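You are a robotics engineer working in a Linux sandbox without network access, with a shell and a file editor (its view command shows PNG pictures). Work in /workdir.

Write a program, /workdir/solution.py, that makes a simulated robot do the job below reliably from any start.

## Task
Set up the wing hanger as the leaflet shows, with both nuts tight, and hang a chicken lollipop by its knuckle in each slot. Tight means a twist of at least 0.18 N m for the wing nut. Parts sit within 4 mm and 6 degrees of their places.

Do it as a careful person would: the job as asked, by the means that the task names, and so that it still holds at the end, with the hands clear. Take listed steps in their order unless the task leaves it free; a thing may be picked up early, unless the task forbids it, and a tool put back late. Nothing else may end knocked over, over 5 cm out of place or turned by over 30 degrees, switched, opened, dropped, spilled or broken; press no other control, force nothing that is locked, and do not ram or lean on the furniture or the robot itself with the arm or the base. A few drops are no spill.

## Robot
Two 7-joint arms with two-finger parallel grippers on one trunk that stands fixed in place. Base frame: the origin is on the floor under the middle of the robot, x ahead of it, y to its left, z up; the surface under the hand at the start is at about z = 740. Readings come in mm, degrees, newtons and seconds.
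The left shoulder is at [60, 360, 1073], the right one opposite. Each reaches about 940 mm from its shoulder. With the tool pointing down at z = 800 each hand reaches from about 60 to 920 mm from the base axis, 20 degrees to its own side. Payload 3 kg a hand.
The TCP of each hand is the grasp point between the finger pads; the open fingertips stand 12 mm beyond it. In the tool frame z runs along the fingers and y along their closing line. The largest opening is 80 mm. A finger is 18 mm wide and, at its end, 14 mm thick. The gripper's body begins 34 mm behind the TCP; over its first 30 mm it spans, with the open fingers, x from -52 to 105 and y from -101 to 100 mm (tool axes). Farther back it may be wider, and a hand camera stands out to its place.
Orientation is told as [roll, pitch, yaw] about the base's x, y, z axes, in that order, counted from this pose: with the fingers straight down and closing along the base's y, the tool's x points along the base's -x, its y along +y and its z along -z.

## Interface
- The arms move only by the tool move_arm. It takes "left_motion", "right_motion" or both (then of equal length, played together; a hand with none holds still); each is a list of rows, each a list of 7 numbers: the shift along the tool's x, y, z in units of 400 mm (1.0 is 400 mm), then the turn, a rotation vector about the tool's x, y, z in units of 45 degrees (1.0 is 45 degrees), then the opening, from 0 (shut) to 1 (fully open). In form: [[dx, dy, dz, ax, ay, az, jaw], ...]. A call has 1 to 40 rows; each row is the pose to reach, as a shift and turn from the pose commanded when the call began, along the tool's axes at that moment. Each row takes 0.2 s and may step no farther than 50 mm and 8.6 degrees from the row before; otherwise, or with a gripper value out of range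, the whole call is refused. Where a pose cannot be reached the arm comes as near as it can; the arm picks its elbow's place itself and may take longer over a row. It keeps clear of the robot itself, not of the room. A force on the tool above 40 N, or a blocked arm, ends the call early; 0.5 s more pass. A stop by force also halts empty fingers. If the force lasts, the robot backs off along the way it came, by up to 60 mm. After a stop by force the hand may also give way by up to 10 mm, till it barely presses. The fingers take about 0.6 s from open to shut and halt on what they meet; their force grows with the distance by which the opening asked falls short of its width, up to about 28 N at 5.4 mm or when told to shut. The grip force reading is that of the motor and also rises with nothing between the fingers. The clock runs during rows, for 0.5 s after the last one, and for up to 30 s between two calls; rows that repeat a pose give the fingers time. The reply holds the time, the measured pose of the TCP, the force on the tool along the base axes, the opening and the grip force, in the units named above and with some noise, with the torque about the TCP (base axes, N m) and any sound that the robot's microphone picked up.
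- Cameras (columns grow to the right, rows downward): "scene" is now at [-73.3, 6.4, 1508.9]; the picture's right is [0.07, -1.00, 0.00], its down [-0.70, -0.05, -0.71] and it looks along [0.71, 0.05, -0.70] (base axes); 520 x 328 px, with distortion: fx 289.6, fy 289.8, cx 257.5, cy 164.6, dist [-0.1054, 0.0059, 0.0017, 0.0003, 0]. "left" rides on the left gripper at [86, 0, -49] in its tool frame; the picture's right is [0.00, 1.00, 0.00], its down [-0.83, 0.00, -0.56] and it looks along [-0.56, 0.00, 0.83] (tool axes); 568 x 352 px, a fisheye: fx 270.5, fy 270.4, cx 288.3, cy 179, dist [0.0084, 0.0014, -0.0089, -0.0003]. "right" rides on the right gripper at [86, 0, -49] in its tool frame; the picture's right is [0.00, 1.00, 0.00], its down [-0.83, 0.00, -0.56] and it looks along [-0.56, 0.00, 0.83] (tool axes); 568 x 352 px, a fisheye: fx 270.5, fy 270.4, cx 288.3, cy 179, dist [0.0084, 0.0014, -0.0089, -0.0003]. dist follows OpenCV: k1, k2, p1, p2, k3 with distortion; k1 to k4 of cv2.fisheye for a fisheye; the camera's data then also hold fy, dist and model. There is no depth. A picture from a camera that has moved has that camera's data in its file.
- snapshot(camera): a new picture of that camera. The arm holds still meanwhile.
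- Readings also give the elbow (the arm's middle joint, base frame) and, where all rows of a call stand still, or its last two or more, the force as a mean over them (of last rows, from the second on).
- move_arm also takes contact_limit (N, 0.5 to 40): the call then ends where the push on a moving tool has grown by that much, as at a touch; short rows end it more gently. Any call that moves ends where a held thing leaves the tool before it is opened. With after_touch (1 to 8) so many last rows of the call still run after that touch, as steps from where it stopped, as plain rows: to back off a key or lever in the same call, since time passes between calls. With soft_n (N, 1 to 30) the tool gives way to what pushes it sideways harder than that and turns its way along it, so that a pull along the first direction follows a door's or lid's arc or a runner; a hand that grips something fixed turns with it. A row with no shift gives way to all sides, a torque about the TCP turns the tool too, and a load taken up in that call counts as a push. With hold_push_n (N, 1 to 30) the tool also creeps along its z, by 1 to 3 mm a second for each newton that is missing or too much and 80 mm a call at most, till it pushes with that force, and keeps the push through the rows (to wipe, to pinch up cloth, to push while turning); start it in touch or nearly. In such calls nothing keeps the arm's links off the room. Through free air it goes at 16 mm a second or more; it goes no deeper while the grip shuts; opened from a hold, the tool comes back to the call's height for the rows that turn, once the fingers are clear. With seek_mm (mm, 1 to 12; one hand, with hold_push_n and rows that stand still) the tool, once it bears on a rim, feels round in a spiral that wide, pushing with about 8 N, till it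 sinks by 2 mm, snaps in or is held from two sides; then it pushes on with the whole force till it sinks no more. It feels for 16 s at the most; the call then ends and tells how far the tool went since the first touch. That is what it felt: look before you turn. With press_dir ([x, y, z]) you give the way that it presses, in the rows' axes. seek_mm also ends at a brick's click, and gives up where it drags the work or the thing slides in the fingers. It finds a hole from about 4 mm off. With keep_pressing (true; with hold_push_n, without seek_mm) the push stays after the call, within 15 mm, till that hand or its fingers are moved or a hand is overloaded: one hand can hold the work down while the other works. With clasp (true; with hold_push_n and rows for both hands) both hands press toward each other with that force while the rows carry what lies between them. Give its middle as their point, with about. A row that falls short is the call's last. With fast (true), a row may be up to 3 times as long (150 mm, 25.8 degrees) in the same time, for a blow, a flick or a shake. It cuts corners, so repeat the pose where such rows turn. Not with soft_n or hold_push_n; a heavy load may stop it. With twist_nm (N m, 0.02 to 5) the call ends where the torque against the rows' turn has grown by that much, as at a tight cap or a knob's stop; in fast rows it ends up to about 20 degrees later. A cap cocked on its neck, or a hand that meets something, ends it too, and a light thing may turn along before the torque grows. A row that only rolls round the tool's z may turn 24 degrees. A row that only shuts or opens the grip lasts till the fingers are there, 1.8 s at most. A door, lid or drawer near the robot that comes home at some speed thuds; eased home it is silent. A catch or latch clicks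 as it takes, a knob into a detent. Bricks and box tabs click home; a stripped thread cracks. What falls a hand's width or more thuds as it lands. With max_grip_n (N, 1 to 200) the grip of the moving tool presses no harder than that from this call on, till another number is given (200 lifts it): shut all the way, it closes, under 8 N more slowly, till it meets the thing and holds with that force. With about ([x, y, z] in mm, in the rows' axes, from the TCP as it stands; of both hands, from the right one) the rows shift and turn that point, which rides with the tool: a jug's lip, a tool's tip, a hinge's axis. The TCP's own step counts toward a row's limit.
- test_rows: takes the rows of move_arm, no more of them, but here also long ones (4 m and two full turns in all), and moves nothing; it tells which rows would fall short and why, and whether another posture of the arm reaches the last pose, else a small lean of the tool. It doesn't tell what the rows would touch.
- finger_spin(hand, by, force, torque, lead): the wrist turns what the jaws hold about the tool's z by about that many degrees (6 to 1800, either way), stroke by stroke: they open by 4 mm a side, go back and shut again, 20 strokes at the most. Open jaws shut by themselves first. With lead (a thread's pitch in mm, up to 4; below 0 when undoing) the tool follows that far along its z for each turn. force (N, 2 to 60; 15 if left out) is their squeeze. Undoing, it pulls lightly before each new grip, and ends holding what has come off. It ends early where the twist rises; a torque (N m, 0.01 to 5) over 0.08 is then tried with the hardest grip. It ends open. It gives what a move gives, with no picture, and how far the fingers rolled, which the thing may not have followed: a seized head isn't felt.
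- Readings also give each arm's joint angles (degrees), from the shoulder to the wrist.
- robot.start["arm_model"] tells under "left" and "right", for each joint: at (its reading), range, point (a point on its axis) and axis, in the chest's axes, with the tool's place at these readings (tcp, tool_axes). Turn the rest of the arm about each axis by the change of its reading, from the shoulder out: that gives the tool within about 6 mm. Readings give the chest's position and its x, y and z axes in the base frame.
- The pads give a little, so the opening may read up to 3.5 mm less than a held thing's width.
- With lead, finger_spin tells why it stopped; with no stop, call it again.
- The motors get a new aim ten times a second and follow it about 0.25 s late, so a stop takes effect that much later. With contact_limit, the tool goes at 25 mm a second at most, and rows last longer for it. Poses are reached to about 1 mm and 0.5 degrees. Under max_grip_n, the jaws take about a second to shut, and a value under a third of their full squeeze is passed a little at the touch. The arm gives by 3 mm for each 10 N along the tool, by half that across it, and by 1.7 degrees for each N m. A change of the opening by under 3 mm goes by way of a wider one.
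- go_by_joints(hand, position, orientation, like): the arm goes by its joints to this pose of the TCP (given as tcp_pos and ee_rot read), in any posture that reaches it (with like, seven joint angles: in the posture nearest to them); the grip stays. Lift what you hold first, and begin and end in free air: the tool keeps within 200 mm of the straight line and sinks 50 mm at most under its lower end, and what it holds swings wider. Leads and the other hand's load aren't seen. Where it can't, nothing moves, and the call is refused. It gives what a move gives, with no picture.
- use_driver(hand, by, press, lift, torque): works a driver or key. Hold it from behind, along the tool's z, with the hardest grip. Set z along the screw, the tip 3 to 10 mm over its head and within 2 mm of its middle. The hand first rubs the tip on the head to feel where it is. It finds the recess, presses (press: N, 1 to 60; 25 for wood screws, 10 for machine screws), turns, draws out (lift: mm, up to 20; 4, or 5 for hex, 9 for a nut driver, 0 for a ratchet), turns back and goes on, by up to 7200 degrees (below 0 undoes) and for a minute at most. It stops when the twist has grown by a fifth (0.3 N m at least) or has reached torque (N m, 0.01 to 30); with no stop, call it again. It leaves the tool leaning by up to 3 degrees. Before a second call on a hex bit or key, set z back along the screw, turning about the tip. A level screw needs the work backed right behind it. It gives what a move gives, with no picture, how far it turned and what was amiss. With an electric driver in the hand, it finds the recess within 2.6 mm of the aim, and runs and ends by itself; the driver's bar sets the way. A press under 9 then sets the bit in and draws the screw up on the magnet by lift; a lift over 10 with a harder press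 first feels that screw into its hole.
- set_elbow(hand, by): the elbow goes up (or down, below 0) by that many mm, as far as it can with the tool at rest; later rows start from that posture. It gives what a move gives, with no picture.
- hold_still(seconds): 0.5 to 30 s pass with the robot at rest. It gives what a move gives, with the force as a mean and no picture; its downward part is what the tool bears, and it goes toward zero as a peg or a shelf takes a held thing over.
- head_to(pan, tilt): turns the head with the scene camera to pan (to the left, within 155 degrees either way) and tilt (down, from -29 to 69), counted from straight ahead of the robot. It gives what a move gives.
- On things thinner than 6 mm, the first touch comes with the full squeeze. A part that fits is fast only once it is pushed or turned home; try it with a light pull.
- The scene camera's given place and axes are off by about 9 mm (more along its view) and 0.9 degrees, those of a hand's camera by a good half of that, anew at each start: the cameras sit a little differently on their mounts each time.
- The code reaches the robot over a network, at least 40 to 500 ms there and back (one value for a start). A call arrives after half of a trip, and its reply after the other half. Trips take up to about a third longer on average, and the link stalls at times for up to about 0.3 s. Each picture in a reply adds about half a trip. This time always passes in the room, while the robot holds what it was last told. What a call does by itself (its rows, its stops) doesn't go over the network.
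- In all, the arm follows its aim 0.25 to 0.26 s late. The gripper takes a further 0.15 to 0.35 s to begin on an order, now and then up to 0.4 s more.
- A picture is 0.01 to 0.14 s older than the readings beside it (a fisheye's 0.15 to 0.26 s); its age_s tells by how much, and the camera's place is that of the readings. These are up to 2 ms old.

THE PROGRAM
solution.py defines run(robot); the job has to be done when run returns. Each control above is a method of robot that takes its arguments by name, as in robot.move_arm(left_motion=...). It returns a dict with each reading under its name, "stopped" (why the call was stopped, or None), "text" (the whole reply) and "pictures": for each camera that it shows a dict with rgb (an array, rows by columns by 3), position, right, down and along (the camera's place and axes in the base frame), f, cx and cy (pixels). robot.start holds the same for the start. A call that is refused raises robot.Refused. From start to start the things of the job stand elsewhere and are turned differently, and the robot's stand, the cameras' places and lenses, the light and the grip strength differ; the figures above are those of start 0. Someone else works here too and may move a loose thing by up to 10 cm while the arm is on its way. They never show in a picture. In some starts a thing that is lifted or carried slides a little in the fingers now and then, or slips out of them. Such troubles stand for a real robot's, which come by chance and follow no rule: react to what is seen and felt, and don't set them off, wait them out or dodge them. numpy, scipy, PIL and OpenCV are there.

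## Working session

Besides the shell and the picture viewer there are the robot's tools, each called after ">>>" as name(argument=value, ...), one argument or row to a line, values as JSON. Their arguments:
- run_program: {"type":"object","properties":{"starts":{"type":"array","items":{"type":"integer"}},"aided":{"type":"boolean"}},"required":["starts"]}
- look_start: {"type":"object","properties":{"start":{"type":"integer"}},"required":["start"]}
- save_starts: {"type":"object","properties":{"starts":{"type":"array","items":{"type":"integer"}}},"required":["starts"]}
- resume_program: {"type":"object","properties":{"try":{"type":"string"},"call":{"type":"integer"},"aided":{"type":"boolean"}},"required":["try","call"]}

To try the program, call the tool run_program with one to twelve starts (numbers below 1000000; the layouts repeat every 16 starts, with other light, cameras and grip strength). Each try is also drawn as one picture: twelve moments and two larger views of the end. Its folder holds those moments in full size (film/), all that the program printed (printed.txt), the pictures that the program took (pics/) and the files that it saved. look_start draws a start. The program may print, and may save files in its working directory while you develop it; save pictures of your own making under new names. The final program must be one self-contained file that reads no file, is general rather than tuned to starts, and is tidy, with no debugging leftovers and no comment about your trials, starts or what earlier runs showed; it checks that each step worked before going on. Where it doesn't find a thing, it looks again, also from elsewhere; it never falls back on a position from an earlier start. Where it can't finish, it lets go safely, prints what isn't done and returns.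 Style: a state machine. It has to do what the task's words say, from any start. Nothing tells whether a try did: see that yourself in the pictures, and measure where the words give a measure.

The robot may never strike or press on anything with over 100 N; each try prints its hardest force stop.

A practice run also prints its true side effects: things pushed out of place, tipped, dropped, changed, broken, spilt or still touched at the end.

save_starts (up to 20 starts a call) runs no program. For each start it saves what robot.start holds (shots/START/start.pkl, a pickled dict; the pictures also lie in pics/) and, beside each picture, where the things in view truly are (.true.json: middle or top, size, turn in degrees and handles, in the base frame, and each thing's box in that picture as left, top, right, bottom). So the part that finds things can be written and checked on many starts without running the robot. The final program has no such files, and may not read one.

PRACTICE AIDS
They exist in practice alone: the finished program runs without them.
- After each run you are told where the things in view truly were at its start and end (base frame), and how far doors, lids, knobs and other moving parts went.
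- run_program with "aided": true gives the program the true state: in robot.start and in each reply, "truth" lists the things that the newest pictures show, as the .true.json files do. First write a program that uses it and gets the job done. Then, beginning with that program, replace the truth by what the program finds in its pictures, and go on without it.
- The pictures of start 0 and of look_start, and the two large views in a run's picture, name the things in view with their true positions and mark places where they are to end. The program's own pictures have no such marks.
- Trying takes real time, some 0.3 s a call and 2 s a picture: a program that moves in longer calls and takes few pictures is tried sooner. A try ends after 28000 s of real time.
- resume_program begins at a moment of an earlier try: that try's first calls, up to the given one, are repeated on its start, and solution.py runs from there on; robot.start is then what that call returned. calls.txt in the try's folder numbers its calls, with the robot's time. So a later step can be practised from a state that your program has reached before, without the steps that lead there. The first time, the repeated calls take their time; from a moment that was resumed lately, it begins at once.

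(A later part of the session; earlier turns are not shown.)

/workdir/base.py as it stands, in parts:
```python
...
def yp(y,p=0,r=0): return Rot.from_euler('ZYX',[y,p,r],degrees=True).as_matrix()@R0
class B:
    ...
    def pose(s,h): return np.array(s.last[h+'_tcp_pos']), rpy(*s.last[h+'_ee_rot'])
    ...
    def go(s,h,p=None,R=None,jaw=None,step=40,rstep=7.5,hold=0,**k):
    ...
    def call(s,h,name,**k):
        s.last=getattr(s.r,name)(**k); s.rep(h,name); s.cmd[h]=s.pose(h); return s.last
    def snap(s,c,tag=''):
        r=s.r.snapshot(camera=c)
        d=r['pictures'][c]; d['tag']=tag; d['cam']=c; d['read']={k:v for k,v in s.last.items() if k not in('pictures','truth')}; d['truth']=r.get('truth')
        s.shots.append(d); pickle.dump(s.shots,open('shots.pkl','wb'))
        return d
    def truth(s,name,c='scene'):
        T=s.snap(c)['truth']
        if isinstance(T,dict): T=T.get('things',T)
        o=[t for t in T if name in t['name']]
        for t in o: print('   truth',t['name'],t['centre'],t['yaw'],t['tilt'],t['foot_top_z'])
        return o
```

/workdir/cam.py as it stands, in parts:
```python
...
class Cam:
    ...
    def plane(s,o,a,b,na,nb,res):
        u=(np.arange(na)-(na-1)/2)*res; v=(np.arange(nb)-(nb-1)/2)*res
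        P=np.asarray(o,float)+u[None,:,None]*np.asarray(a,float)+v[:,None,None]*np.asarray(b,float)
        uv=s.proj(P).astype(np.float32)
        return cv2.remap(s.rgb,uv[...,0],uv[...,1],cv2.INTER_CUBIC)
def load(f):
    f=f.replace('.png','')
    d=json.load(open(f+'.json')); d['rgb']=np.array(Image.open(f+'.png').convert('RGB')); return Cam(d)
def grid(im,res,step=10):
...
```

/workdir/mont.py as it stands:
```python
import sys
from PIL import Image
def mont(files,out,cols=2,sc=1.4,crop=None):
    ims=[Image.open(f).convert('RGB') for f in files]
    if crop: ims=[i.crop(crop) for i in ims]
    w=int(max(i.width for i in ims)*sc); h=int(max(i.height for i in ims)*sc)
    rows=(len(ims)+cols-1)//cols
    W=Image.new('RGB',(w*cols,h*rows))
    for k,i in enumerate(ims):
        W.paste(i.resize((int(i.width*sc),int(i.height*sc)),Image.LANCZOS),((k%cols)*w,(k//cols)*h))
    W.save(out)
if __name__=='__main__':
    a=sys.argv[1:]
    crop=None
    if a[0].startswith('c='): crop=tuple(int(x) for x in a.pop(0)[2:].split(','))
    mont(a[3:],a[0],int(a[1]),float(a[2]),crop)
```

>>> run_program(
  starts=[0],
  aided=true,
)

```text
start 0: the program ran to its end; ended at 98 s after 88 calls; force stops 0; side effects: none; picture: runs/005_start0/film.png
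truly, at the start (base frame, mm): hanger post middle [685.0, 275.0, 808.0], turned -90.0 degrees; hanger post middle [755.0, 275.0, 808.0], turned -90.0 degrees; slotted rail middle [580.0, 100.0, 761.0], turned -90.0 degrees; chicken lollipop middle [603.0, -252.0, 796.0], turned 78.0 degrees; chicken lollipop middle [629.0, -311.0, 792.0], turned 30.0 degrees; chicken lollipop middle [704.0, -250.0, 796.0], turned -90.0 degrees; chicken lollipop middle [735.0, -349.0, 782.0], turned -114.0 degrees; chicken lollipop middle [584.0, -121.0, 792.0], turned -141.0 degrees; chicken lollipop middle [637.0, -180.0, 796.0], turned -90.0 degrees; chicken lollipop middle [704.0, -180.0, 796.0], turned -90.0 degrees; chicken lollipop middle [775.0, -227.0, 796.0], turned -87.0 degrees; wing nut middle [542.0, 283.0, 760.0], turned -149.0 degrees; wing nut middle [615.0, 459.0, 747.0], turned 179.0 degrees; steel dish middle [670.0, -215.0, 756.0], turned -90.0 degrees; yellow prep board middle [670.0, 60.0, 755.0], turned -90.0 degrees; drip pan middle [730.0, 60.0, 766.0], turned -90.0 degrees
truly, at the end (base frame, mm): hanger post middle [685.0, 275.0, 808.0], turned -90.0 degrees; hanger post middle [755.0, 275.0, 808.0], turned -90.0 degrees; slotted rail middle [580.0, 100.0, 761.0], turned -90.0 degrees; chicken lollipop middle [603.0, -252.0, 796.0], turned 78.0 degrees; chicken lollipop middle [629.0, -311.0, 792.0], turned 30.0 degrees; chicken lollipop middle [704.0, -250.0, 796.0], turned -90.0 degrees; chicken lollipop middle [735.0, -349.0, 782.0], turned -114.0 degrees; chicken lollipop middle [584.0, -121.0, 792.0], turned -141.0 degrees; chicken lollipop middle [637.0, -180.0, 796.0], turned -90.0 degrees; chicken lollipop middle [704.0, -180.0, 796.0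], turned -90.0 degrees; chicken lollipop middle [775.0, -227.0, 796.0], turned -87.0 degrees; wing nut middle [542.0, 283.0, 760.0], turned -149.0 degrees; wing nut middle [615.0, 459.0, 747.0], turned 179.0 degrees
1.7 2.1 0.9] [-0.   0.1  0.1] F [0.7, -0.3, -0.1] T [-0.01, -0.05, 0.01] gap 80.1 0.1 t 44.5 
go left [ 679.3  118.6 1021. ] [0.2, -10.0, 0.1] err [-0.7 -1.4  1. ] [0.2  0.   0.13] F [-0.6, -0.7, -0.2] T [0.01, 0.01, 0.02] gap 80.1 0.1 t 48.2 
FLOW 0.109902546 [0. 0. 0.] 0.198
go left [ 448.9  480.5 1051. ] [0.1, -0.2, -0.3] err [-1.1  0.5  1. ] [ 0.1 -0.2 -0.3] F [0.6, 0.5, 0.7] T [0.02, 0.05, 0.03] gap 80.1 0.0 t 52.5 
go right [730.2  41.  950. ] [-0.1, 0.1, 0.0] err [0.2 1.  0. ] [-0.1  0.1  0. ] F [0.9, -0.4, 0.5] T [0.02, 0.03, 0.01] gap 80.3 0.1 t 56.0 
FLOW 1.8327018 [ 0.   0.5 -0.1] 0.225
go right [730.   40.4 860.9] [0.0, 0.0, 0.0] err [0.  0.4 0.9] [0. 0. 0.] F [0.1, -0.1, 0.2] T [0.02, 0.01, -0.02] gap 80.3 0.1 t 59.5 
go right [700.4  37.9 929.5] [0.1, -24.9, -0.2] err [ 0.4 -2.1 -0.5] [ 0.09  0.1  -0.16] F [-0.7, -0.7, -0.3] T [0.0, 0.03, 0.04] gap 80.3 0.0 t 62.2 
go right [729.9  19.9 921.4] [0.2, 0.0, 60.4] err [-0.1 -0.1  1.4] [0.1  0.17 0.4 ] F [0.0, -0.2, 0.2] T [-0.04, -0.01, -0.01] gap 80.3 0.1 t 66.0 
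FLOW 0.99052656 [ 0.2 -0.1 -0.2] 0.212
go right [729.7  40.1 930.5] [0.0, 9.8, 90.1] err [-0.3  0.1  0.5] [0.2 0.  0.1] F [-0.3, -0.3, 0.3] T [0.07, 0.04, -0.01] gap 80.3 0.0 t 69.1 
go right [729.6  40.3 930.2] [0.1, 0.0, 130.4] err [-0.4  0.3  0.2] [-0.06  0.08  0.4 ] F [0.2, -0.3, -0.2] T [-0.03, -0.03, 0.01] gap 80.3 0.2 t 72.2 
go right [730.7  40.2 929.7] [19.9, 0.1, 39.7] err [ 0.7  0.2 -0.3] [-0.14  0.01 -0.3 ] F [0.6, -0.8, 0.2] T [0.0, 0.0, 0.02] gap 80.3 0.1 t 77.1 
FLOW 0.9870714 [-0.1  0.3 -0.5] 0.228
go right [699.4   0.1 930.2] [-10.1, 0.1, 0.0] err [-0.6  0.1  0.2] [-0.1  0.1  0. ] F [0.3, -0.7, -0.1] T [-0.04, -0.02, -0.01] gap 80.3 0.0 t 80.7 
go right [719.2  20.7 929.5] [0.1, -10.0, -45.2] err [-0.8  0.7 -0.5] [ 0.07 -0.07 -0.18] F [0.3, -0.3, -0.1] T [0.04, 0.02, 0.01] gap 80.3 0.0 t 84.0 
go right [639.6   0.  938.9] [0.0, 9.6, -29.8] err [-0.4  0.  -1.1] [-0.2  -0.35  0.2 ] F [0.1, -0.1, -0.9] T [-0.04, -0.01, -0.02] gap 80.3 0.1 t 86.8 
FLOW 1.1520494 [-0.5 -0.3 -0.2] 0.22
go right [599.7  60.5 860.8] [-0.2, 0.2, -0.1] err [-0.3  0.5  0.8] [-0.2  0.2 -0.1] F [0.3, 0.3, 0.4] T [0.0, -0.01, 0.03] gap 80.3 0.1 t 89.9 
go right [ 679.9   -1.9 1019.2] [-0.1, -9.7, 0.1] err [-0.1 -1.9 -0.8] [-0.1   0.3   0.08] F [-0.5, -0.6, -0.2] T [0.01, -0.02, 0.01] gap 80.3 0.0 t 92.8 
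go right [ 451.2 -480.1 1050.7] [0.1, 0.0, 0.1] err [ 1.2 -0.1  0.7] [0.1 0.  0.1] F [0.9, -0.2, -0.3] T [-0.04, -0.01, -0.01] gap 80.3 0.1 t 97.6
```

```bash
cd /workdir; grep FLOW runs/005*/printed.txt | cut -c1-130; python3 ba0.py runs/005_start0/shots.pkl
```

```text
FLOW 0.86903435 [-0.1  0.  -0.3] 0.21
FLOW 0.584177 [0.5 0.2 0. ] 0.217
FLOW 1.086464 [-0.1  0.1  0.2] 0.217
FLOW 0.53376126 [ 0.2 -0.1  0.2] 0.223
FLOW 0.109902546 [0. 0. 0.] 0.198
FLOW 1.8327018 [ 0.   0.5 -0.1] 0.225
FLOW 0.99052656 [ 0.2 -0.1 -0.2] 0.212
FLOW 0.9870714 [-0.1  0.3 -0.5] 0.228
FLOW 1.1520494 [-0.5 -0.3 -0.2] 0.22
left 4441 3075 [ -3.33    4.85  -12.271   0.006   0.234   0.933] 0.2844622261640649
[0.082 0.084 0.1   0.011 0.016 0.015]
[ -2.872   5.603 -13.616  -0.254   0.495   0.926   0.417   1.592   1.574  -0.059] 0.27248994736194504
[0.132 0.156 0.158 0.048 0.069 0.015 0.058 0.376 0.299 0.042]
[0.22, 0.79, 0.26, 0.22, 0.24, 3.19, 0.3, 0.28, 0.25, 0.31, 0.8, 15.08, 0.25]
[820, 168, 797, 493, 708, 132, 359, 528, 688, 580, 184, 30, 663]
right 2558 1656 [ 0.531  0.725 -4.584  0.196  0.005  0.442] 0.3199652176520098
[0.11  0.126 0.097 0.015 0.022 0.019]
[ 0.711  0.66  -4.509  0.182  0.181  0.435  0.054  0.924  0.002 -0.089] 0.31845064867872513
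[0.154 0.241 0.252 0.068 0.09  0.02  0.087 0.465 0.437 0.054]
[0.27, 3.63, 0.23, 0.38, 0.23, 0.67, 0.31, 0.28, 0.3, 1.08, 27.37, 0.25]
[460, 93, 523, 287, 343, 187, 242, 250, 332, 129, 9, 457]
```

```bash
cd /workdir; cat >> cam.py <<'E'
from scipy.spatial.transform import Rotation as Rot
def cal(c,x):
    import copy
    c=copy.copy(c); x=np.array(x,float)
    c.p=c.p+x[:3]@c.M; c.M=Rot.from_rotvec(x[3:6],degrees=True).as_matrix().T@c.M; return c
X0={'left':[-3.33,4.85,-12.271,0.006,0.234,0.933],'right':[0.531,0.725,-4.584,0.196,0.005,0.442]}
E
python3 -c "
from cam import *
import pickle
S=pickle.load(open('runs/005_start0/shots.pkl','rb'))
C=[cal(Cam(s),X0[s['cam']]) for s in S if s['cam']!='scene']
ims=[grid(c.plane([730,60,782],[0,-1,0],[-1,0,0],1600,200,0.2),.2) for c in (C[1],C[4],C[9],C[14])]
ims+=[grid(c.plane([580,100,754],[0,-1,0],[-1,0,0],1600,520,0.2),.2) for c in (C[11],C[23])]
Image.fromarray(np.vstack(ims)).save('v/a.png')
"
```

```text
(no output)
```

View /workdir/v/a.png

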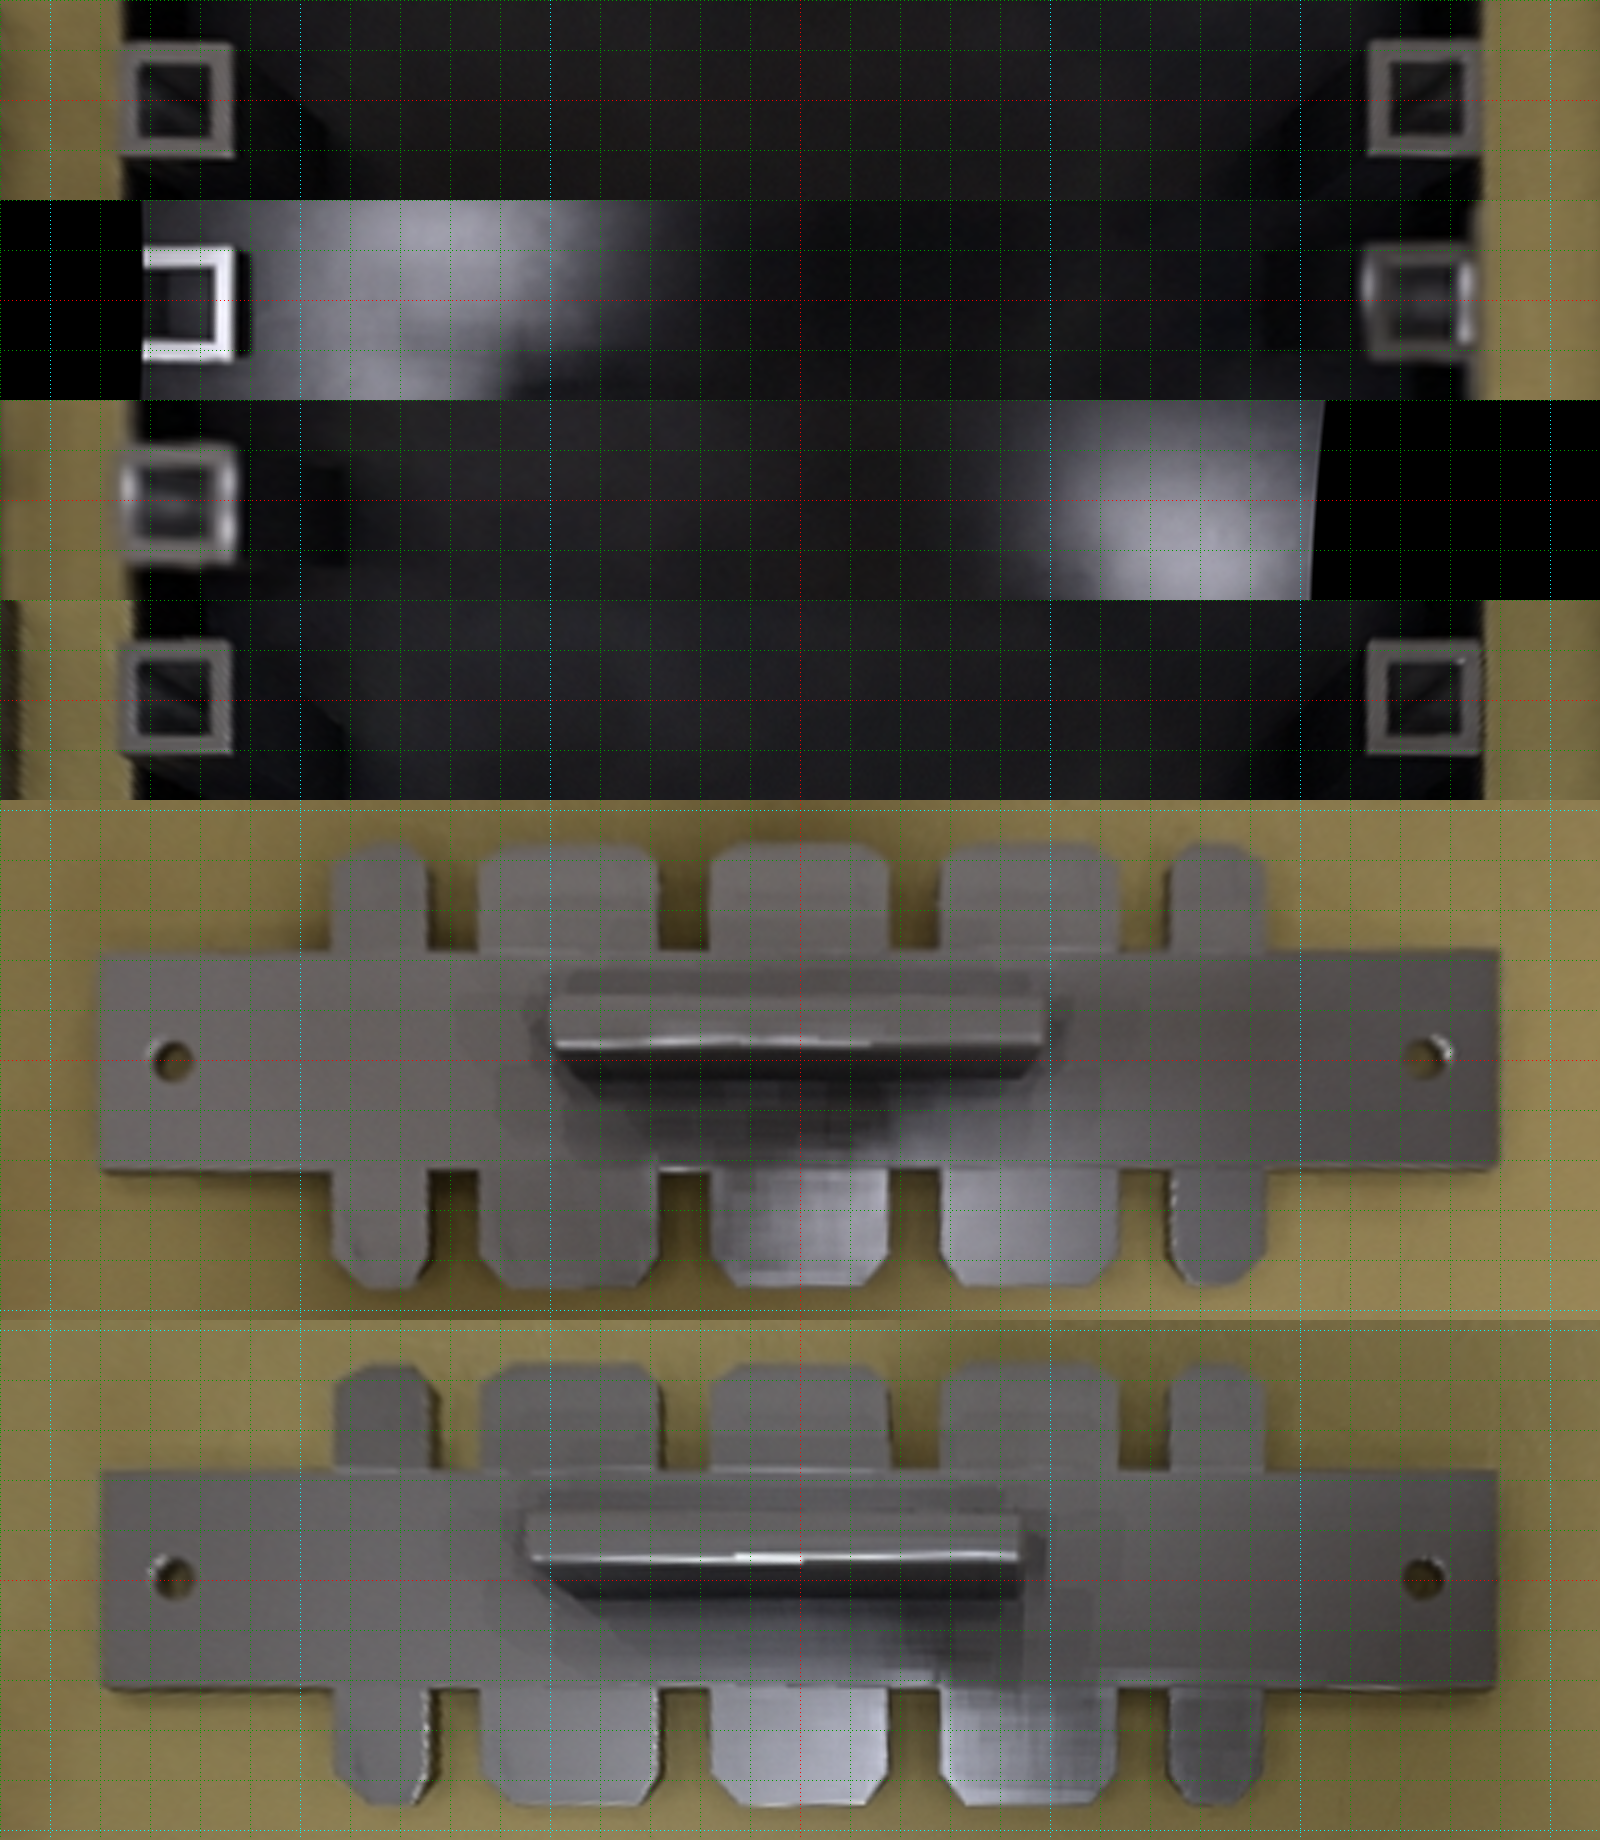

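```bash
cd /workdir; cat >> base.py <<'E'
def fine(b,h,p,R=None,tol=0.35):
    p=np.array(p,float)
    b.go(h,p,R,hold=2)
    for _ in range(3):
        e=p-b.pose(h)[0]
        if np.linalg.norm(e[:2])<tol: break
        b.go(h,b.cmd[h][0]+e*0.8,hold=1)
E
cat > solution.py <<'E'
import sys; sys.path.insert(0,'/workdir')
from base import *
def run(robot):
    b=B(robot)
    b.go('right',[450,-400,1050],yp(0))
    h='left'
    for px,sy in ((685,-65),(755,185)):
        b.go(h,[px,275,930],yp(0),jaw=.5)
        fine(b,h,[px,275,885]); b.snap(h)
        fine(b,h,[px,275,838]); b.snap(h)
        b.go(h,jaw=0); b.snap(h)
        b.go(h,[px,275,870],step=10,hold=3); b.snap(h)
        b.go(h,[px,275,900],hold=3)
        b.go(h,[730,sy,900])
        fine(b,h,[730,sy,876]); b.snap(h)
        b.go(h,b.cmd[h][0]+[0,0,-42],step=5,contact_limit=6)
        b.snap(h)
        b.call(h,'hold_still',seconds=1)
        b.go(h,b.cmd[h][0]+[0,0,-6],step=2,hold=3)
        b.go(h,b.cmd[h][0]+[0,0,3],step=2,hold=3)
        b.go(h,jaw=.5)
        b.go(h,[730,sy,930],hold=2); b.truth('post',h)
    b.go(h,[580,100,930],yp(0))
    b.go(h,[580,100,850],yp(-90))
    fine(b,h,[580,100,790]); b.snap(h)
    fine(b,h,[580,100,769]); b.snap(h)
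    b.go(h,jaw=0); b.snap(h)
    b.go(h,[580,100,920],hold=3); b.snap(h)
    b.go(h,[730,60,920])
    fine(b,h,[730,60,893]); b.snap(h)
    b.go('right',[600,-200,900],yp(30,-30),hold=2); b.snap('right')
    b.go(h,b.cmd[h][0]+[0,0,-30],step=5,contact_limit=6); b.snap(h); b.snap('right')
    b.go(h,jaw=.5)
    b.go(h,[730,60,950],hold=2); b.truth('',h); b.snap('right')
E
```

```text
(no output)
```

>>> run_program(
  starts=[0],
  aided=true,
)

```text
start 0: the program ran to its end; ended at 90 s after 84 calls; force stops 0; side effects: none; picture: runs/006_start0/film.png
truly, at the start (base frame, mm): hanger post middle [685.0, 275.0, 808.0], turned -90.0 degrees; hanger post middle [755.0, 275.0, 808.0], turned -90.0 degrees; slotted rail middle [580.0, 100.0, 761.0], turned -90.0 degrees; chicken lollipop middle [603.0, -252.0, 796.0], turned 78.0 degrees; chicken lollipop middle [629.0, -311.0, 792.0], turned 30.0 degrees; chicken lollipop middle [704.0, -250.0, 796.0], turned -90.0 degrees; chicken lollipop middle [735.0, -349.0, 782.0], turned -114.0 degrees; chicken lollipop middle [584.0, -121.0, 792.0], turned -141.0 degrees; chicken lollipop middle [637.0, -180.0, 796.0], turned -90.0 degrees; chicken lollipop middle [704.0, -180.0, 796.0], turned -90.0 degrees; chicken lollipop middle [775.0, -227.0, 796.0], turned -87.0 degrees; wing nut middle [542.0, 283.0, 760.0], turned -149.0 degrees; wing nut middle [615.0, 459.0, 747.0], turned 179.0 degrees; steel dish middle [670.0, -215.0, 756.0], turned -90.0 degrees; yellow prep board middle [670.0, 60.0, 755.0], turned -90.0 degrees; drip pan middle [730.0, 60.0, 766.0], turned -90.0 degrees
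truly, at the end (base frame, mm): hanger post middle [729.0, -65.0, 812.0], turned -90.0 degrees; hanger post middle [730.0, 185.0, 812.0], turned -90.0 degrees; slotted rail middle [730.0, 59.0, 865.0], turned -90.0 degrees; chicken lollipop middle [603.0, -252.0, 796.0], turned 78.0 degrees; chicken lollipop middle [629.0, -311.0, 792.0], turned 30.0 degrees; chicken lollipop middle [703.0, -250.0, 796.0], turned -90.0 degrees; chicken lollipop middle [735.0, -349.0, 782.0], turned -114.0 degrees; chicken lollipop middle [584.0, -121.0, 792.0], turned -141.0 degrees; chicken lollipop middle [636.0, -180.0, 796.0], turned -90.0 degrees; chicken lollipop middle [703.0, -180.0, 796.0], turned -90.0 degrees; chicken lollipop middle [775.0, -227.0, 796.0], turned -87.0 degrees; wing nut middle [542.0, 283.0, 760.0], turned -149.0 degrees; wing nut middle [615.0, 459.0, 747.0], turned 179.0 degrees; steel dish middle [670.0, -215.0, 756.0], turned -90.0 degrees; drip pan middle [730.0, 60.0, 766.0], turned -90.0 degrees; yellow prep board middle [670.0, 60.0, 755.0], turned -90.0 degrees
[-0.05, -0.03, 0.01] gap 10.2 27.8 t 79.3 
go left [731.   61.4 893.2] [-0.2, 0.0, -89.8] err [1.  1.4 0.2] [-0.   0.2  0.2] F [0.3, -0.2, -5.0] T [0.03, 0.01, -0.03] gap 10.2 28.4 t 80.5 
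go left [729.6  59.8 893.5] [-0.2, 0.0, -89.9] err [0.4  0.92 0.66] [-0.   0.2  0.1] F [0.3, -0.3, -4.2] T [-0.03, -0.03, -0.02] gap 10.2 28.2 t 81.5 
go left [729.9  60.1 892.8] [-0.2, 0.0, -89.9] err [0.38 1.06 0.36] [-0.   0.2  0.1] F [0.0, -0.4, -5.3] T [0.02, -0.02, 0.0] gap 10.2 27.8 t 82.4 
go right [ 598.3 -197.3  901.1] [0.2, -30.1, 30.0] err [-1.7  2.7  1.1] [ 0.2 -0.   0.1] F [0.2, 0.1, 0.0] T [-0.01, 0.01, -0.01] gap 80.3 0.0 t 85.2 
go left [730.4  58.3 873.8] [-0.1, 0.1, -89.9] err [ 0.88 -0.74 11.36] [0.1 0.1 0.1] F [0.1, 0.3, -2.3] T [0.2, -0.04, 0.03] gap 10.2 28.0 t 87.1 stopped in row 6 (left hand): the force on the tool changed by as much as was asked; the commanded pose now lies on the row's line, as far along as the tool got
    >> ["stopped in row 6 (left hand): the force on the tool changed by as much as was asked; the commanded pose now lies on the row's line, as far along as the tool got"]
go left [730.4  58.3 874. ] [-0.1, 0.1, -89.9] err [0.  0.  0.2] [0. 0. 0.] F [-0.2, 0.0, 0.7] T [0.04, -0.01, 0.01] gap 39.9 0.1 t 88.6 
go left [729.2  61.  949.1] [-0.1, 0.1, -89.8] err [-0.8  1.  -0.9] [0.  0.  0.1] F [-0.2, 0.6, 0.0] T [-0.01, 0.0, 0.01] gap 39.9 0.1 t 90.0 
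   truth hanger post [729.0, -65.0, 812.0] -90.0 0 [754.0, 871.0]
   truth hanger post [730.0, 185.0, 812.0] -90.0 0 [754.0, 871.0]
   truth slotted rail [730.0, 59.0, 865.0] -90.0 0 [854.0, 876.0]
   truth chicken lollipop [603.0, -252.0, 796.0] 78.0 0 [754.0, 838.0]
   truth chicken lollipop [629.0, -311.0, 792.0] 30.0 0 [750.0, 834.0]
   truth chicken lollipop [703.0, -250.0, 796.0] -90.0 0 [754.0, 838.0]
   truth chicken lollipop [735.0, -349.0, 782.0] -114.0 0 [740.0, 824.0]
   truth chicken lollipop [584.0, -121.0, 792.0] -141.0 0 [750.0, 834.0]
   truth chicken lollipop [636.0, -180.0, 796.0] -90.0 0 [754.0, 838.0]
   truth chicken lollipop [703.0, -180.0, 796.0] -90.0 0 [754.0, 838.0]
   truth chicken lollipop [775.0, -227.0, 796.0] -87.0 0 [754.0, 838.0]
   truth wing nut [542.0, 283.0, 760.0] -149.0 0 [750.0, 770.0]
   truth wing nut [615.0, 459.0, 747.0] 179.0 96 [734.0, 759.0]
   truth steel dish [670.0, -215.0, 756.0] -90.0 0 [750.0, 762.0]
   truth drip pan [730.0, 60.0, 766.0] -90.0 0 [750.0, 782.0]
   truth yellow prep board [670.0, 60.0, 755.0] -90.0 0 [740.0, 770.0]
```

```bash
cd /workdir; cat runs/006*/printed.txt | sed 's/ err.*\] F/ F/' | cut -c1-220; python3 mont.py v/a.png 3 1.1 $(ls runs/006_start0/pics/*.png | tail -n +4 | sed -n '1,6p;13,24p')
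```

```text
go right [ 447.4 -399.2 1050.2] [0.2, -0.1, 0.1] F [0.8, 0.7, 0.7] T [-0.03, 0.0, -0.02] gap 80.3 0.0 t 1.6 
go left [685.4 273.7 929.3] [0.0, 0.1, 0.0] F [0.4, -0.2, 0.2] T [-0.05, 0.0, 0.0] gap 40.1 0.1 t 3.5 
go left [684.5 274.  885.5] [0.0, 0.0, 0.0] F [1.4, 0.8, -0.1] T [-0.01, 0.0, 0.01] gap 40.1 0.1 t 4.9 
go left [685.  275.1 884.8] [0.0, 0.0, 0.0] F [0.3, -0.2, -0.1] T [0.02, -0.02, -0.03] gap 40.1 0.0 t 5.9 
go left [684.1 275.7 837.7] [0.0, 0.0, 0.0] F [0.2, 0.6, -0.7] T [-0.02, 0.03, 0.01] gap 40.1 0.1 t 7.4 
go left [685.3 274.8 838.1] [0.0, 0.0, 0.0] F [0.4, 0.1, 0.2] T [0.01, -0.01, 0.01] gap 40.1 0.2 t 8.4 
go left [685.2 274.8 838. ] [0.0, 0.0, 0.0] F [-0.2, 1.1, -0.6] T [0.0, 0.0, 0.02] gap 40.1 0.1 t 9.4 
go left [685.2 274.8 838. ] [0.0, 0.0, 0.0] F [0.8, -0.2, -0.5] T [-0.01, 0.01, 0.0] gap 13.7 27.6 t 10.8 
go left [685.6 274.8 869.6] [0.0, 0.0, 0.0] F [-0.5, 0.8, -0.7] T [-0.01, -0.02, -0.01] gap 13.7 28.0 t 12.9 
go left [684.7 274.2 899.7] [0.0, 0.0, 0.0] F [-0.4, -1.3, -1.0] T [0.0, 0.04, -0.01] gap 13.7 28.0 t 14.4 
go left [731.  -64.3 900.5] [0.1, 0.0, 0.0] F [0.7, -0.3, -1.1] T [-0.01, 0.01, 0.0] gap 13.7 28.2 t 16.8 
go left [730.8 -64.7 877. ] [0.0, 0.0, 0.0] F [0.1, -0.4, -0.9] T [0.01, -0.01, 0.0] gap 13.7 28.1 t 18.0 
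go left [729.8 -65.  876. ] [0.0, 0.0, 0.0] F [0.8, 0.4, -1.3] T [0.03, -0.01, 0.01] gap 13.7 28.1 t 19.0 
go left [729.2 -65.3 842. ] [0.0, -0.5, 0.0] F [1.7, 0.4, -1.2] T [0.01, -0.12, 0.02] gap 13.7 28.0 t 21.6 stopped in row 9 (left hand): the force on the tool changed by as much as was asked; the commanded pose now lies 
    >> ["stopped in row 9 (left hand): the force on the tool changed by as much as was asked; the commanded pose now lies on the row's line, as far along as the tool got"]
hold_still left [728.9 -65.4 842. ] [0.0, -0.3, 0.0] F [3.1, 0.1, 0.4] T [0.0, -0.17, 0.0] gap 13.7 27.8 t 23.3 
go left [729.2 -65.3 841.9] [-0.1, -0.1, 0.0] F [-0.1, 0.1, 8.7] T [0.0, 0.05, 0.04] gap 13.7 28.4 t 25.1 
go left [729.1 -65.4 841.9] [0.0, -0.1, 0.0] F [0.8, 0.0, 3.7] T [0.02, -0.01, 0.06] gap 13.7 28.1 t 26.7 
go left [729.  -65.4 841.8] [0.0, -0.1, 0.0] F [-0.2, -0.2, -0.4] T [0.01, 0.02, 0.01] gap 39.7 0.0 t 28.3 
go left [731.6 -65.8 931.8] [0.0, -0.1, 0.0] F [-0.1, 0.3, -0.4] T [0.02, 0.03, 0.03] gap 39.7 0.0 t 29.9 
   truth hanger post [729.0, -65.0, 812.0] -90.0 0 [754.0, 871.0]
   truth hanger post [755.0, 275.0, 808.0] -90.0 0 [750.0, 867.0]
go left [756.1 274.  933.2] [-0.2, 0.3, -0.2] F [-0.2, -1.0, 0.0] T [0.05, 0.02, 0.01] gap 39.7 0.1 t 32.4 
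go left [757.5 275.1 886.9] [-0.1, 0.3, -0.1] F [-0.2, -0.4, 0.0] T [0.01, -0.02, -0.01] gap 39.7 0.2 t 33.8 
go left [755.1 275.1 884.7] [-0.1, 0.3, -0.1] F [-0.4, 0.8, -0.3] T [0.03, 0.02, -0.05] gap 39.7 0.0 t 34.8 
go left [756.6 275.4 837.9] [-0.1, 0.3, -0.1] F [0.4, 0.3, 0.3] T [-0.01, 0.01, -0.02] gap 39.7 0.0 t 36.3 
go left [755.4 275.2 838.2] [-0.1, 0.3, -0.1] F [0.3, -0.3, -0.3] T [0.02, 0.0, -0.02] gap 39.7 0.1 t 37.3 
go left [755.3 275.3 838.1] [-0.1, 0.3, -0.1] F [0.0, 0.8, 0.1] T [0.01, 0.03, -0.01] gap 39.7 0.0 t 38.3 
go left [754.1 274.1 838. ] [-0.1, 0.3, -0.1] F [0.8, 0.4, 0.3] T [0.03, 0.02, 0.03] gap 39.7 0.0 t 39.3 
go left [754.1 274.2 837.9] [-0.1, 0.3, -0.1] F [0.0, 0.0, 0.6] T [0.01, 0.02, -0.01] gap 13.6 27.8 t 40.6 
go left [756.2 274.5 869.6] [-0.1, 0.3, -0.1] F [0.3, -0.4, -0.1] T [-0.01, -0.03, 0.0] gap 13.6 28.3 t 42.8 
go left [756.9 274.6 900.3] [-0.1, 0.3, -0.1] F [0.1, -0.2, -0.3] T [0.01, 0.02, 0.03] gap 13.6 28.1 t 44.3 
go left [731.9 186.6 899.7] [0.0, 0.3, -0.1] F [0.4, -0.7, 0.1] T [-0.11, -0.02, -0.03] gap 13.6 27.9 t 45.5 
go left [732.  185.4 876.6] [-0.1, 0.3, -0.1] F [-0.7, -0.4, -0.4] T [0.0, -0.02, -0.02] gap 13.6 28.1 t 46.7 
go left [730.3 184.4 876.4] [-0.1, 0.3, -0.1] F [0.5, -0.5, -1.0] T [-0.02, -0.03, 0.03] gap 13.6 28.2 t 47.7 
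go left [730.2 185.4 876.2] [-0.1, 0.3, -0.1] F [0.3, -0.4, 0.0] T [-0.02, -0.02, 0.02] gap 13.6 27.9 t 48.7 
go left [729.2 185.3 876. ] [-0.1, 0.3, -0.1] F [-0.7, -0.6, -1.3] T [-0.01, -0.04, -0.01] gap 13.6 28.2 t 49.7 
go left [728.7 185.1 841.8] [-0.1, 0.2, -0.1] F [-0.1, 0.1, -0.2] T [0.0, 0.0, 0.0] gap 13.6 27.9 t 52.2 stopped in row 9 (left hand): the force on the tool changed by as much as was asked; the commanded pose now lies on
    >> ["stopped in row 9 (left hand): the force on the tool changed by as much as was asked; the commanded pose now lies on the row's line, as far along as the tool got"]
hold_still left [728.7 185.1 841.8] [-0.1, 0.2, -0.1] F [-0.4, 0.0, -0.3] T [-0.03, -0.01, 0.0] gap 13.6 27.6 t 54.0 
go left [729.4 185.1 841.9] [0.0, 0.4, -0.1] F [-2.8, 1.9, 9.2] T [0.06, 0.19, 0.02] gap 13.6 28.5 t 55.9 
go left [729.1 185.  841.9] [0.0, 0.1, -0.1] F [0.0, -0.9, 4.9] T [0.05, -0.02, 0.02] gap 13.6 27.9 t 57.5 
go left [729.1 185.  841.9] [-0.1, 0.3, -0.1] F [-0.7, 0.5, 0.0] T [0.0, 0.0, 0.01] gap 39.7 0.1 t 59.1 
go left [729.8 182.8 932.5] [-0.1, 0.3, -0.1] F [0.5, 0.5, -0.6] T [-0.04, -0.03, 0.02] gap 39.7 0.1 t 60.7 
   truth hanger post [729.0, -65.0, 812.0] -90.0 0 [754.0, 871.0]
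   truth hanger post [730.0, 185.0, 812.0] -90.0 0 [754.0, 871.0]
go left [581.1  97.7 932.3] [0.0, 0.0, -0.1] F [0.1, 0.2, -0.2] T [0.05, -0.03, -0.02] gap 39.7 0.0 t 62.6 
go left [579.6  99.  851.4] [-0.2, 0.3, -90.0] F [-0.1, -0.5, 0.4] T [0.0, 0.02, 0.05] gap 39.7 0.1 t 65.6 
go left [578.   99.  791.2] [-0.2, 0.3, -89.8] F [-0.1, 0.3, 0.2] T [0.0, 0.0, 0.01] gap 39.7 0.0 t 67.0 
go left [579.8 100.3 790.2] [-0.2, 0.3, -89.8] F [0.3, 0.4, 0.5] T [0.01, 0.0, 0.02] gap 39.7 0.0 t 68.0 
go left [581.  100.5 790.1] [-0.2, 0.3, -89.8] F [-0.4, -0.1, 0.6] T [-0.02, 0.01, 0.03] gap 39.7 0.1 t 69.0 
go left [580.9  99.2 789.1] [-0.2, 0.3, -89.8] F [0.1, -0.6, 0.4] T [-0.04, 0.0, -0.02] gap 39.7 0.0 t 70.0 
go left [580.1  99.4 768.5] [-0.2, 0.3, -89.8] F [0.4, 0.2, 1.0] T [-0.01, 0.0, 0.0] gap 39.7 0.1 t 71.3 
go left [580.1  99.5 769.6] [-0.2, 0.3, -89.8] F [-0.3, -0.1, 1.0] T [0.02, 0.0, -0.01] gap 39.7 0.0 t 72.3 
go left [579.7 100.4 769.5] [-0.2, 0.3, -89.8] F [-0.4, -0.2, -0.1] T [-0.01, 0.01, 0.04] gap 39.7 0.0 t 73.3 
go left [579.8 100.4 769.5] [-0.2, 0.3, -89.8] F [0.1, 0.5, 0.4] T [-0.03, 0.0, 0.0] gap 39.7 0.0 t 74.3 
go left [579.7 100.4 769.5] [-0.1, 0.3, -89.9] F [0.5, -0.1, -0.6] T [0.24, -0.09, 0.1] gap 10.2 28.0 t 75.6 
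go left [577.9 100.5 920.8] [-0.2, 0.3, -89.8] F [0.5, 0.0, -5.0] T [0.0, 0.03, 0.01] gap 10.2 27.6 t 77.8 
go left [731.   62.6 921.7] [-0.1, 0.0, -89.8] F [-0.6, -0.2, -4.0] T [-0.05, -0.03, 0.01] gap 10.2 27.8 t 79.3 
go left [731.   61.4 893.2] [-0.2, 0.0, -89.8] F [0.3, -0.2, -5.0] T [0.03, 0.01, -0.03] gap 10.2 28.4 t 80.5 
go left [729.6  59.8 893.5] [-0.2, 0.0, -89.9] F [0.3, -0.3, -4.2] T [-0.03, -0.03, -0.02] gap 10.2 28.2 t 81.5 
go left [729.9  60.1 892.8] [-0.2, 0.0, -89.9] F [0.0, -0.4, -5.3] T [0.02, -0.02, 0.0] gap 10.2 27.8 t 82.4 
go right [ 598.3 -197.3  901.1] [0.2, -30.1, 30.0] F [0.2, 0.1, 0.0] T [-0.01, 0.01, -0.01] gap 80.3 0.0 t 85.2 
go left [730.4  58.3 873.8] [-0.1, 0.1, -89.9] F [0.1, 0.3, -2.3] T [0.2, -0.04, 0.03] gap 10.2 28.0 t 87.1 stopped in row 6 (left hand): the force on the tool changed by as much as was asked; the commanded pose now lies
    >> ["stopped in row 6 (left hand): the force on the tool changed by as much as was asked; the commanded pose now lies on the row's line, as far along as the tool got"]
go left [730.4  58.3 874. ] [-0.1, 0.1, -89.9] F [-0.2, 0.0, 0.7] T [0.04, -0.01, 0.01] gap 39.9 0.1 t 88.6 
go left [729.2  61.  949.1] [-0.1, 0.1, -89.8] F [-0.2, 0.6, 0.0] T [-0.01, 0.0, 0.01] gap 39.9 0.1 t 90.0 
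   truth hanger post [729.0, -65.0, 812.0] -90.0 0 [754.0, 871.0]
   truth hanger post [730.0, 185.0, 812.0] -90.0 0 [754.0, 871.0]
   truth slotted rail [730.0, 59.0, 865.0] -90.0 0 [854.0, 876.0]
   truth chicken lollipop [603.0, -252.0, 796.0] 78.0 0 [754.0, 838.0]
   truth chicken lollipop [629.0, -311.0, 792.0] 30.0 0 [750.0, 834.0]
   truth chicken lollipop [703.0, -250.0, 796.0] -90.0 0 [754.0, 838.0]
   truth chicken lollipop [735.0, -349.0, 782.0] -114.0 0 [740.0, 824.0]
   truth chicken lollipop [584.0, -121.0, 792.0] -141.0 0 [750.0, 834.0]
   truth chicken lollipop [636.0, -180.0, 796.0] -90.0 0 [754.0, 838.0]
   truth chicken lollipop [703.0, -180.0, 796.0] -90.0 0 [754.0, 838.0]
   truth chicken lollipop [775.0, -227.0, 796.0] -87.0 0 [754.0, 838.0]
   truth wing nut [542.0, 283.0, 760.0] -149.0 0 [750.0, 770.0]
   truth wing nut [615.0, 459.0, 747.0] 179.0 96 [734.0, 759.0]
   truth steel dish [670.0, -215.0, 756.0] -90.0 0 [750.0, 762.0]
   truth drip pan [730.0, 60.0, 766.0] -90.0 0 [750.0, 782.0]
   truth yellow prep board [670.0, 60.0, 755.0] -90.0 0 [740.0, 770.0]
```

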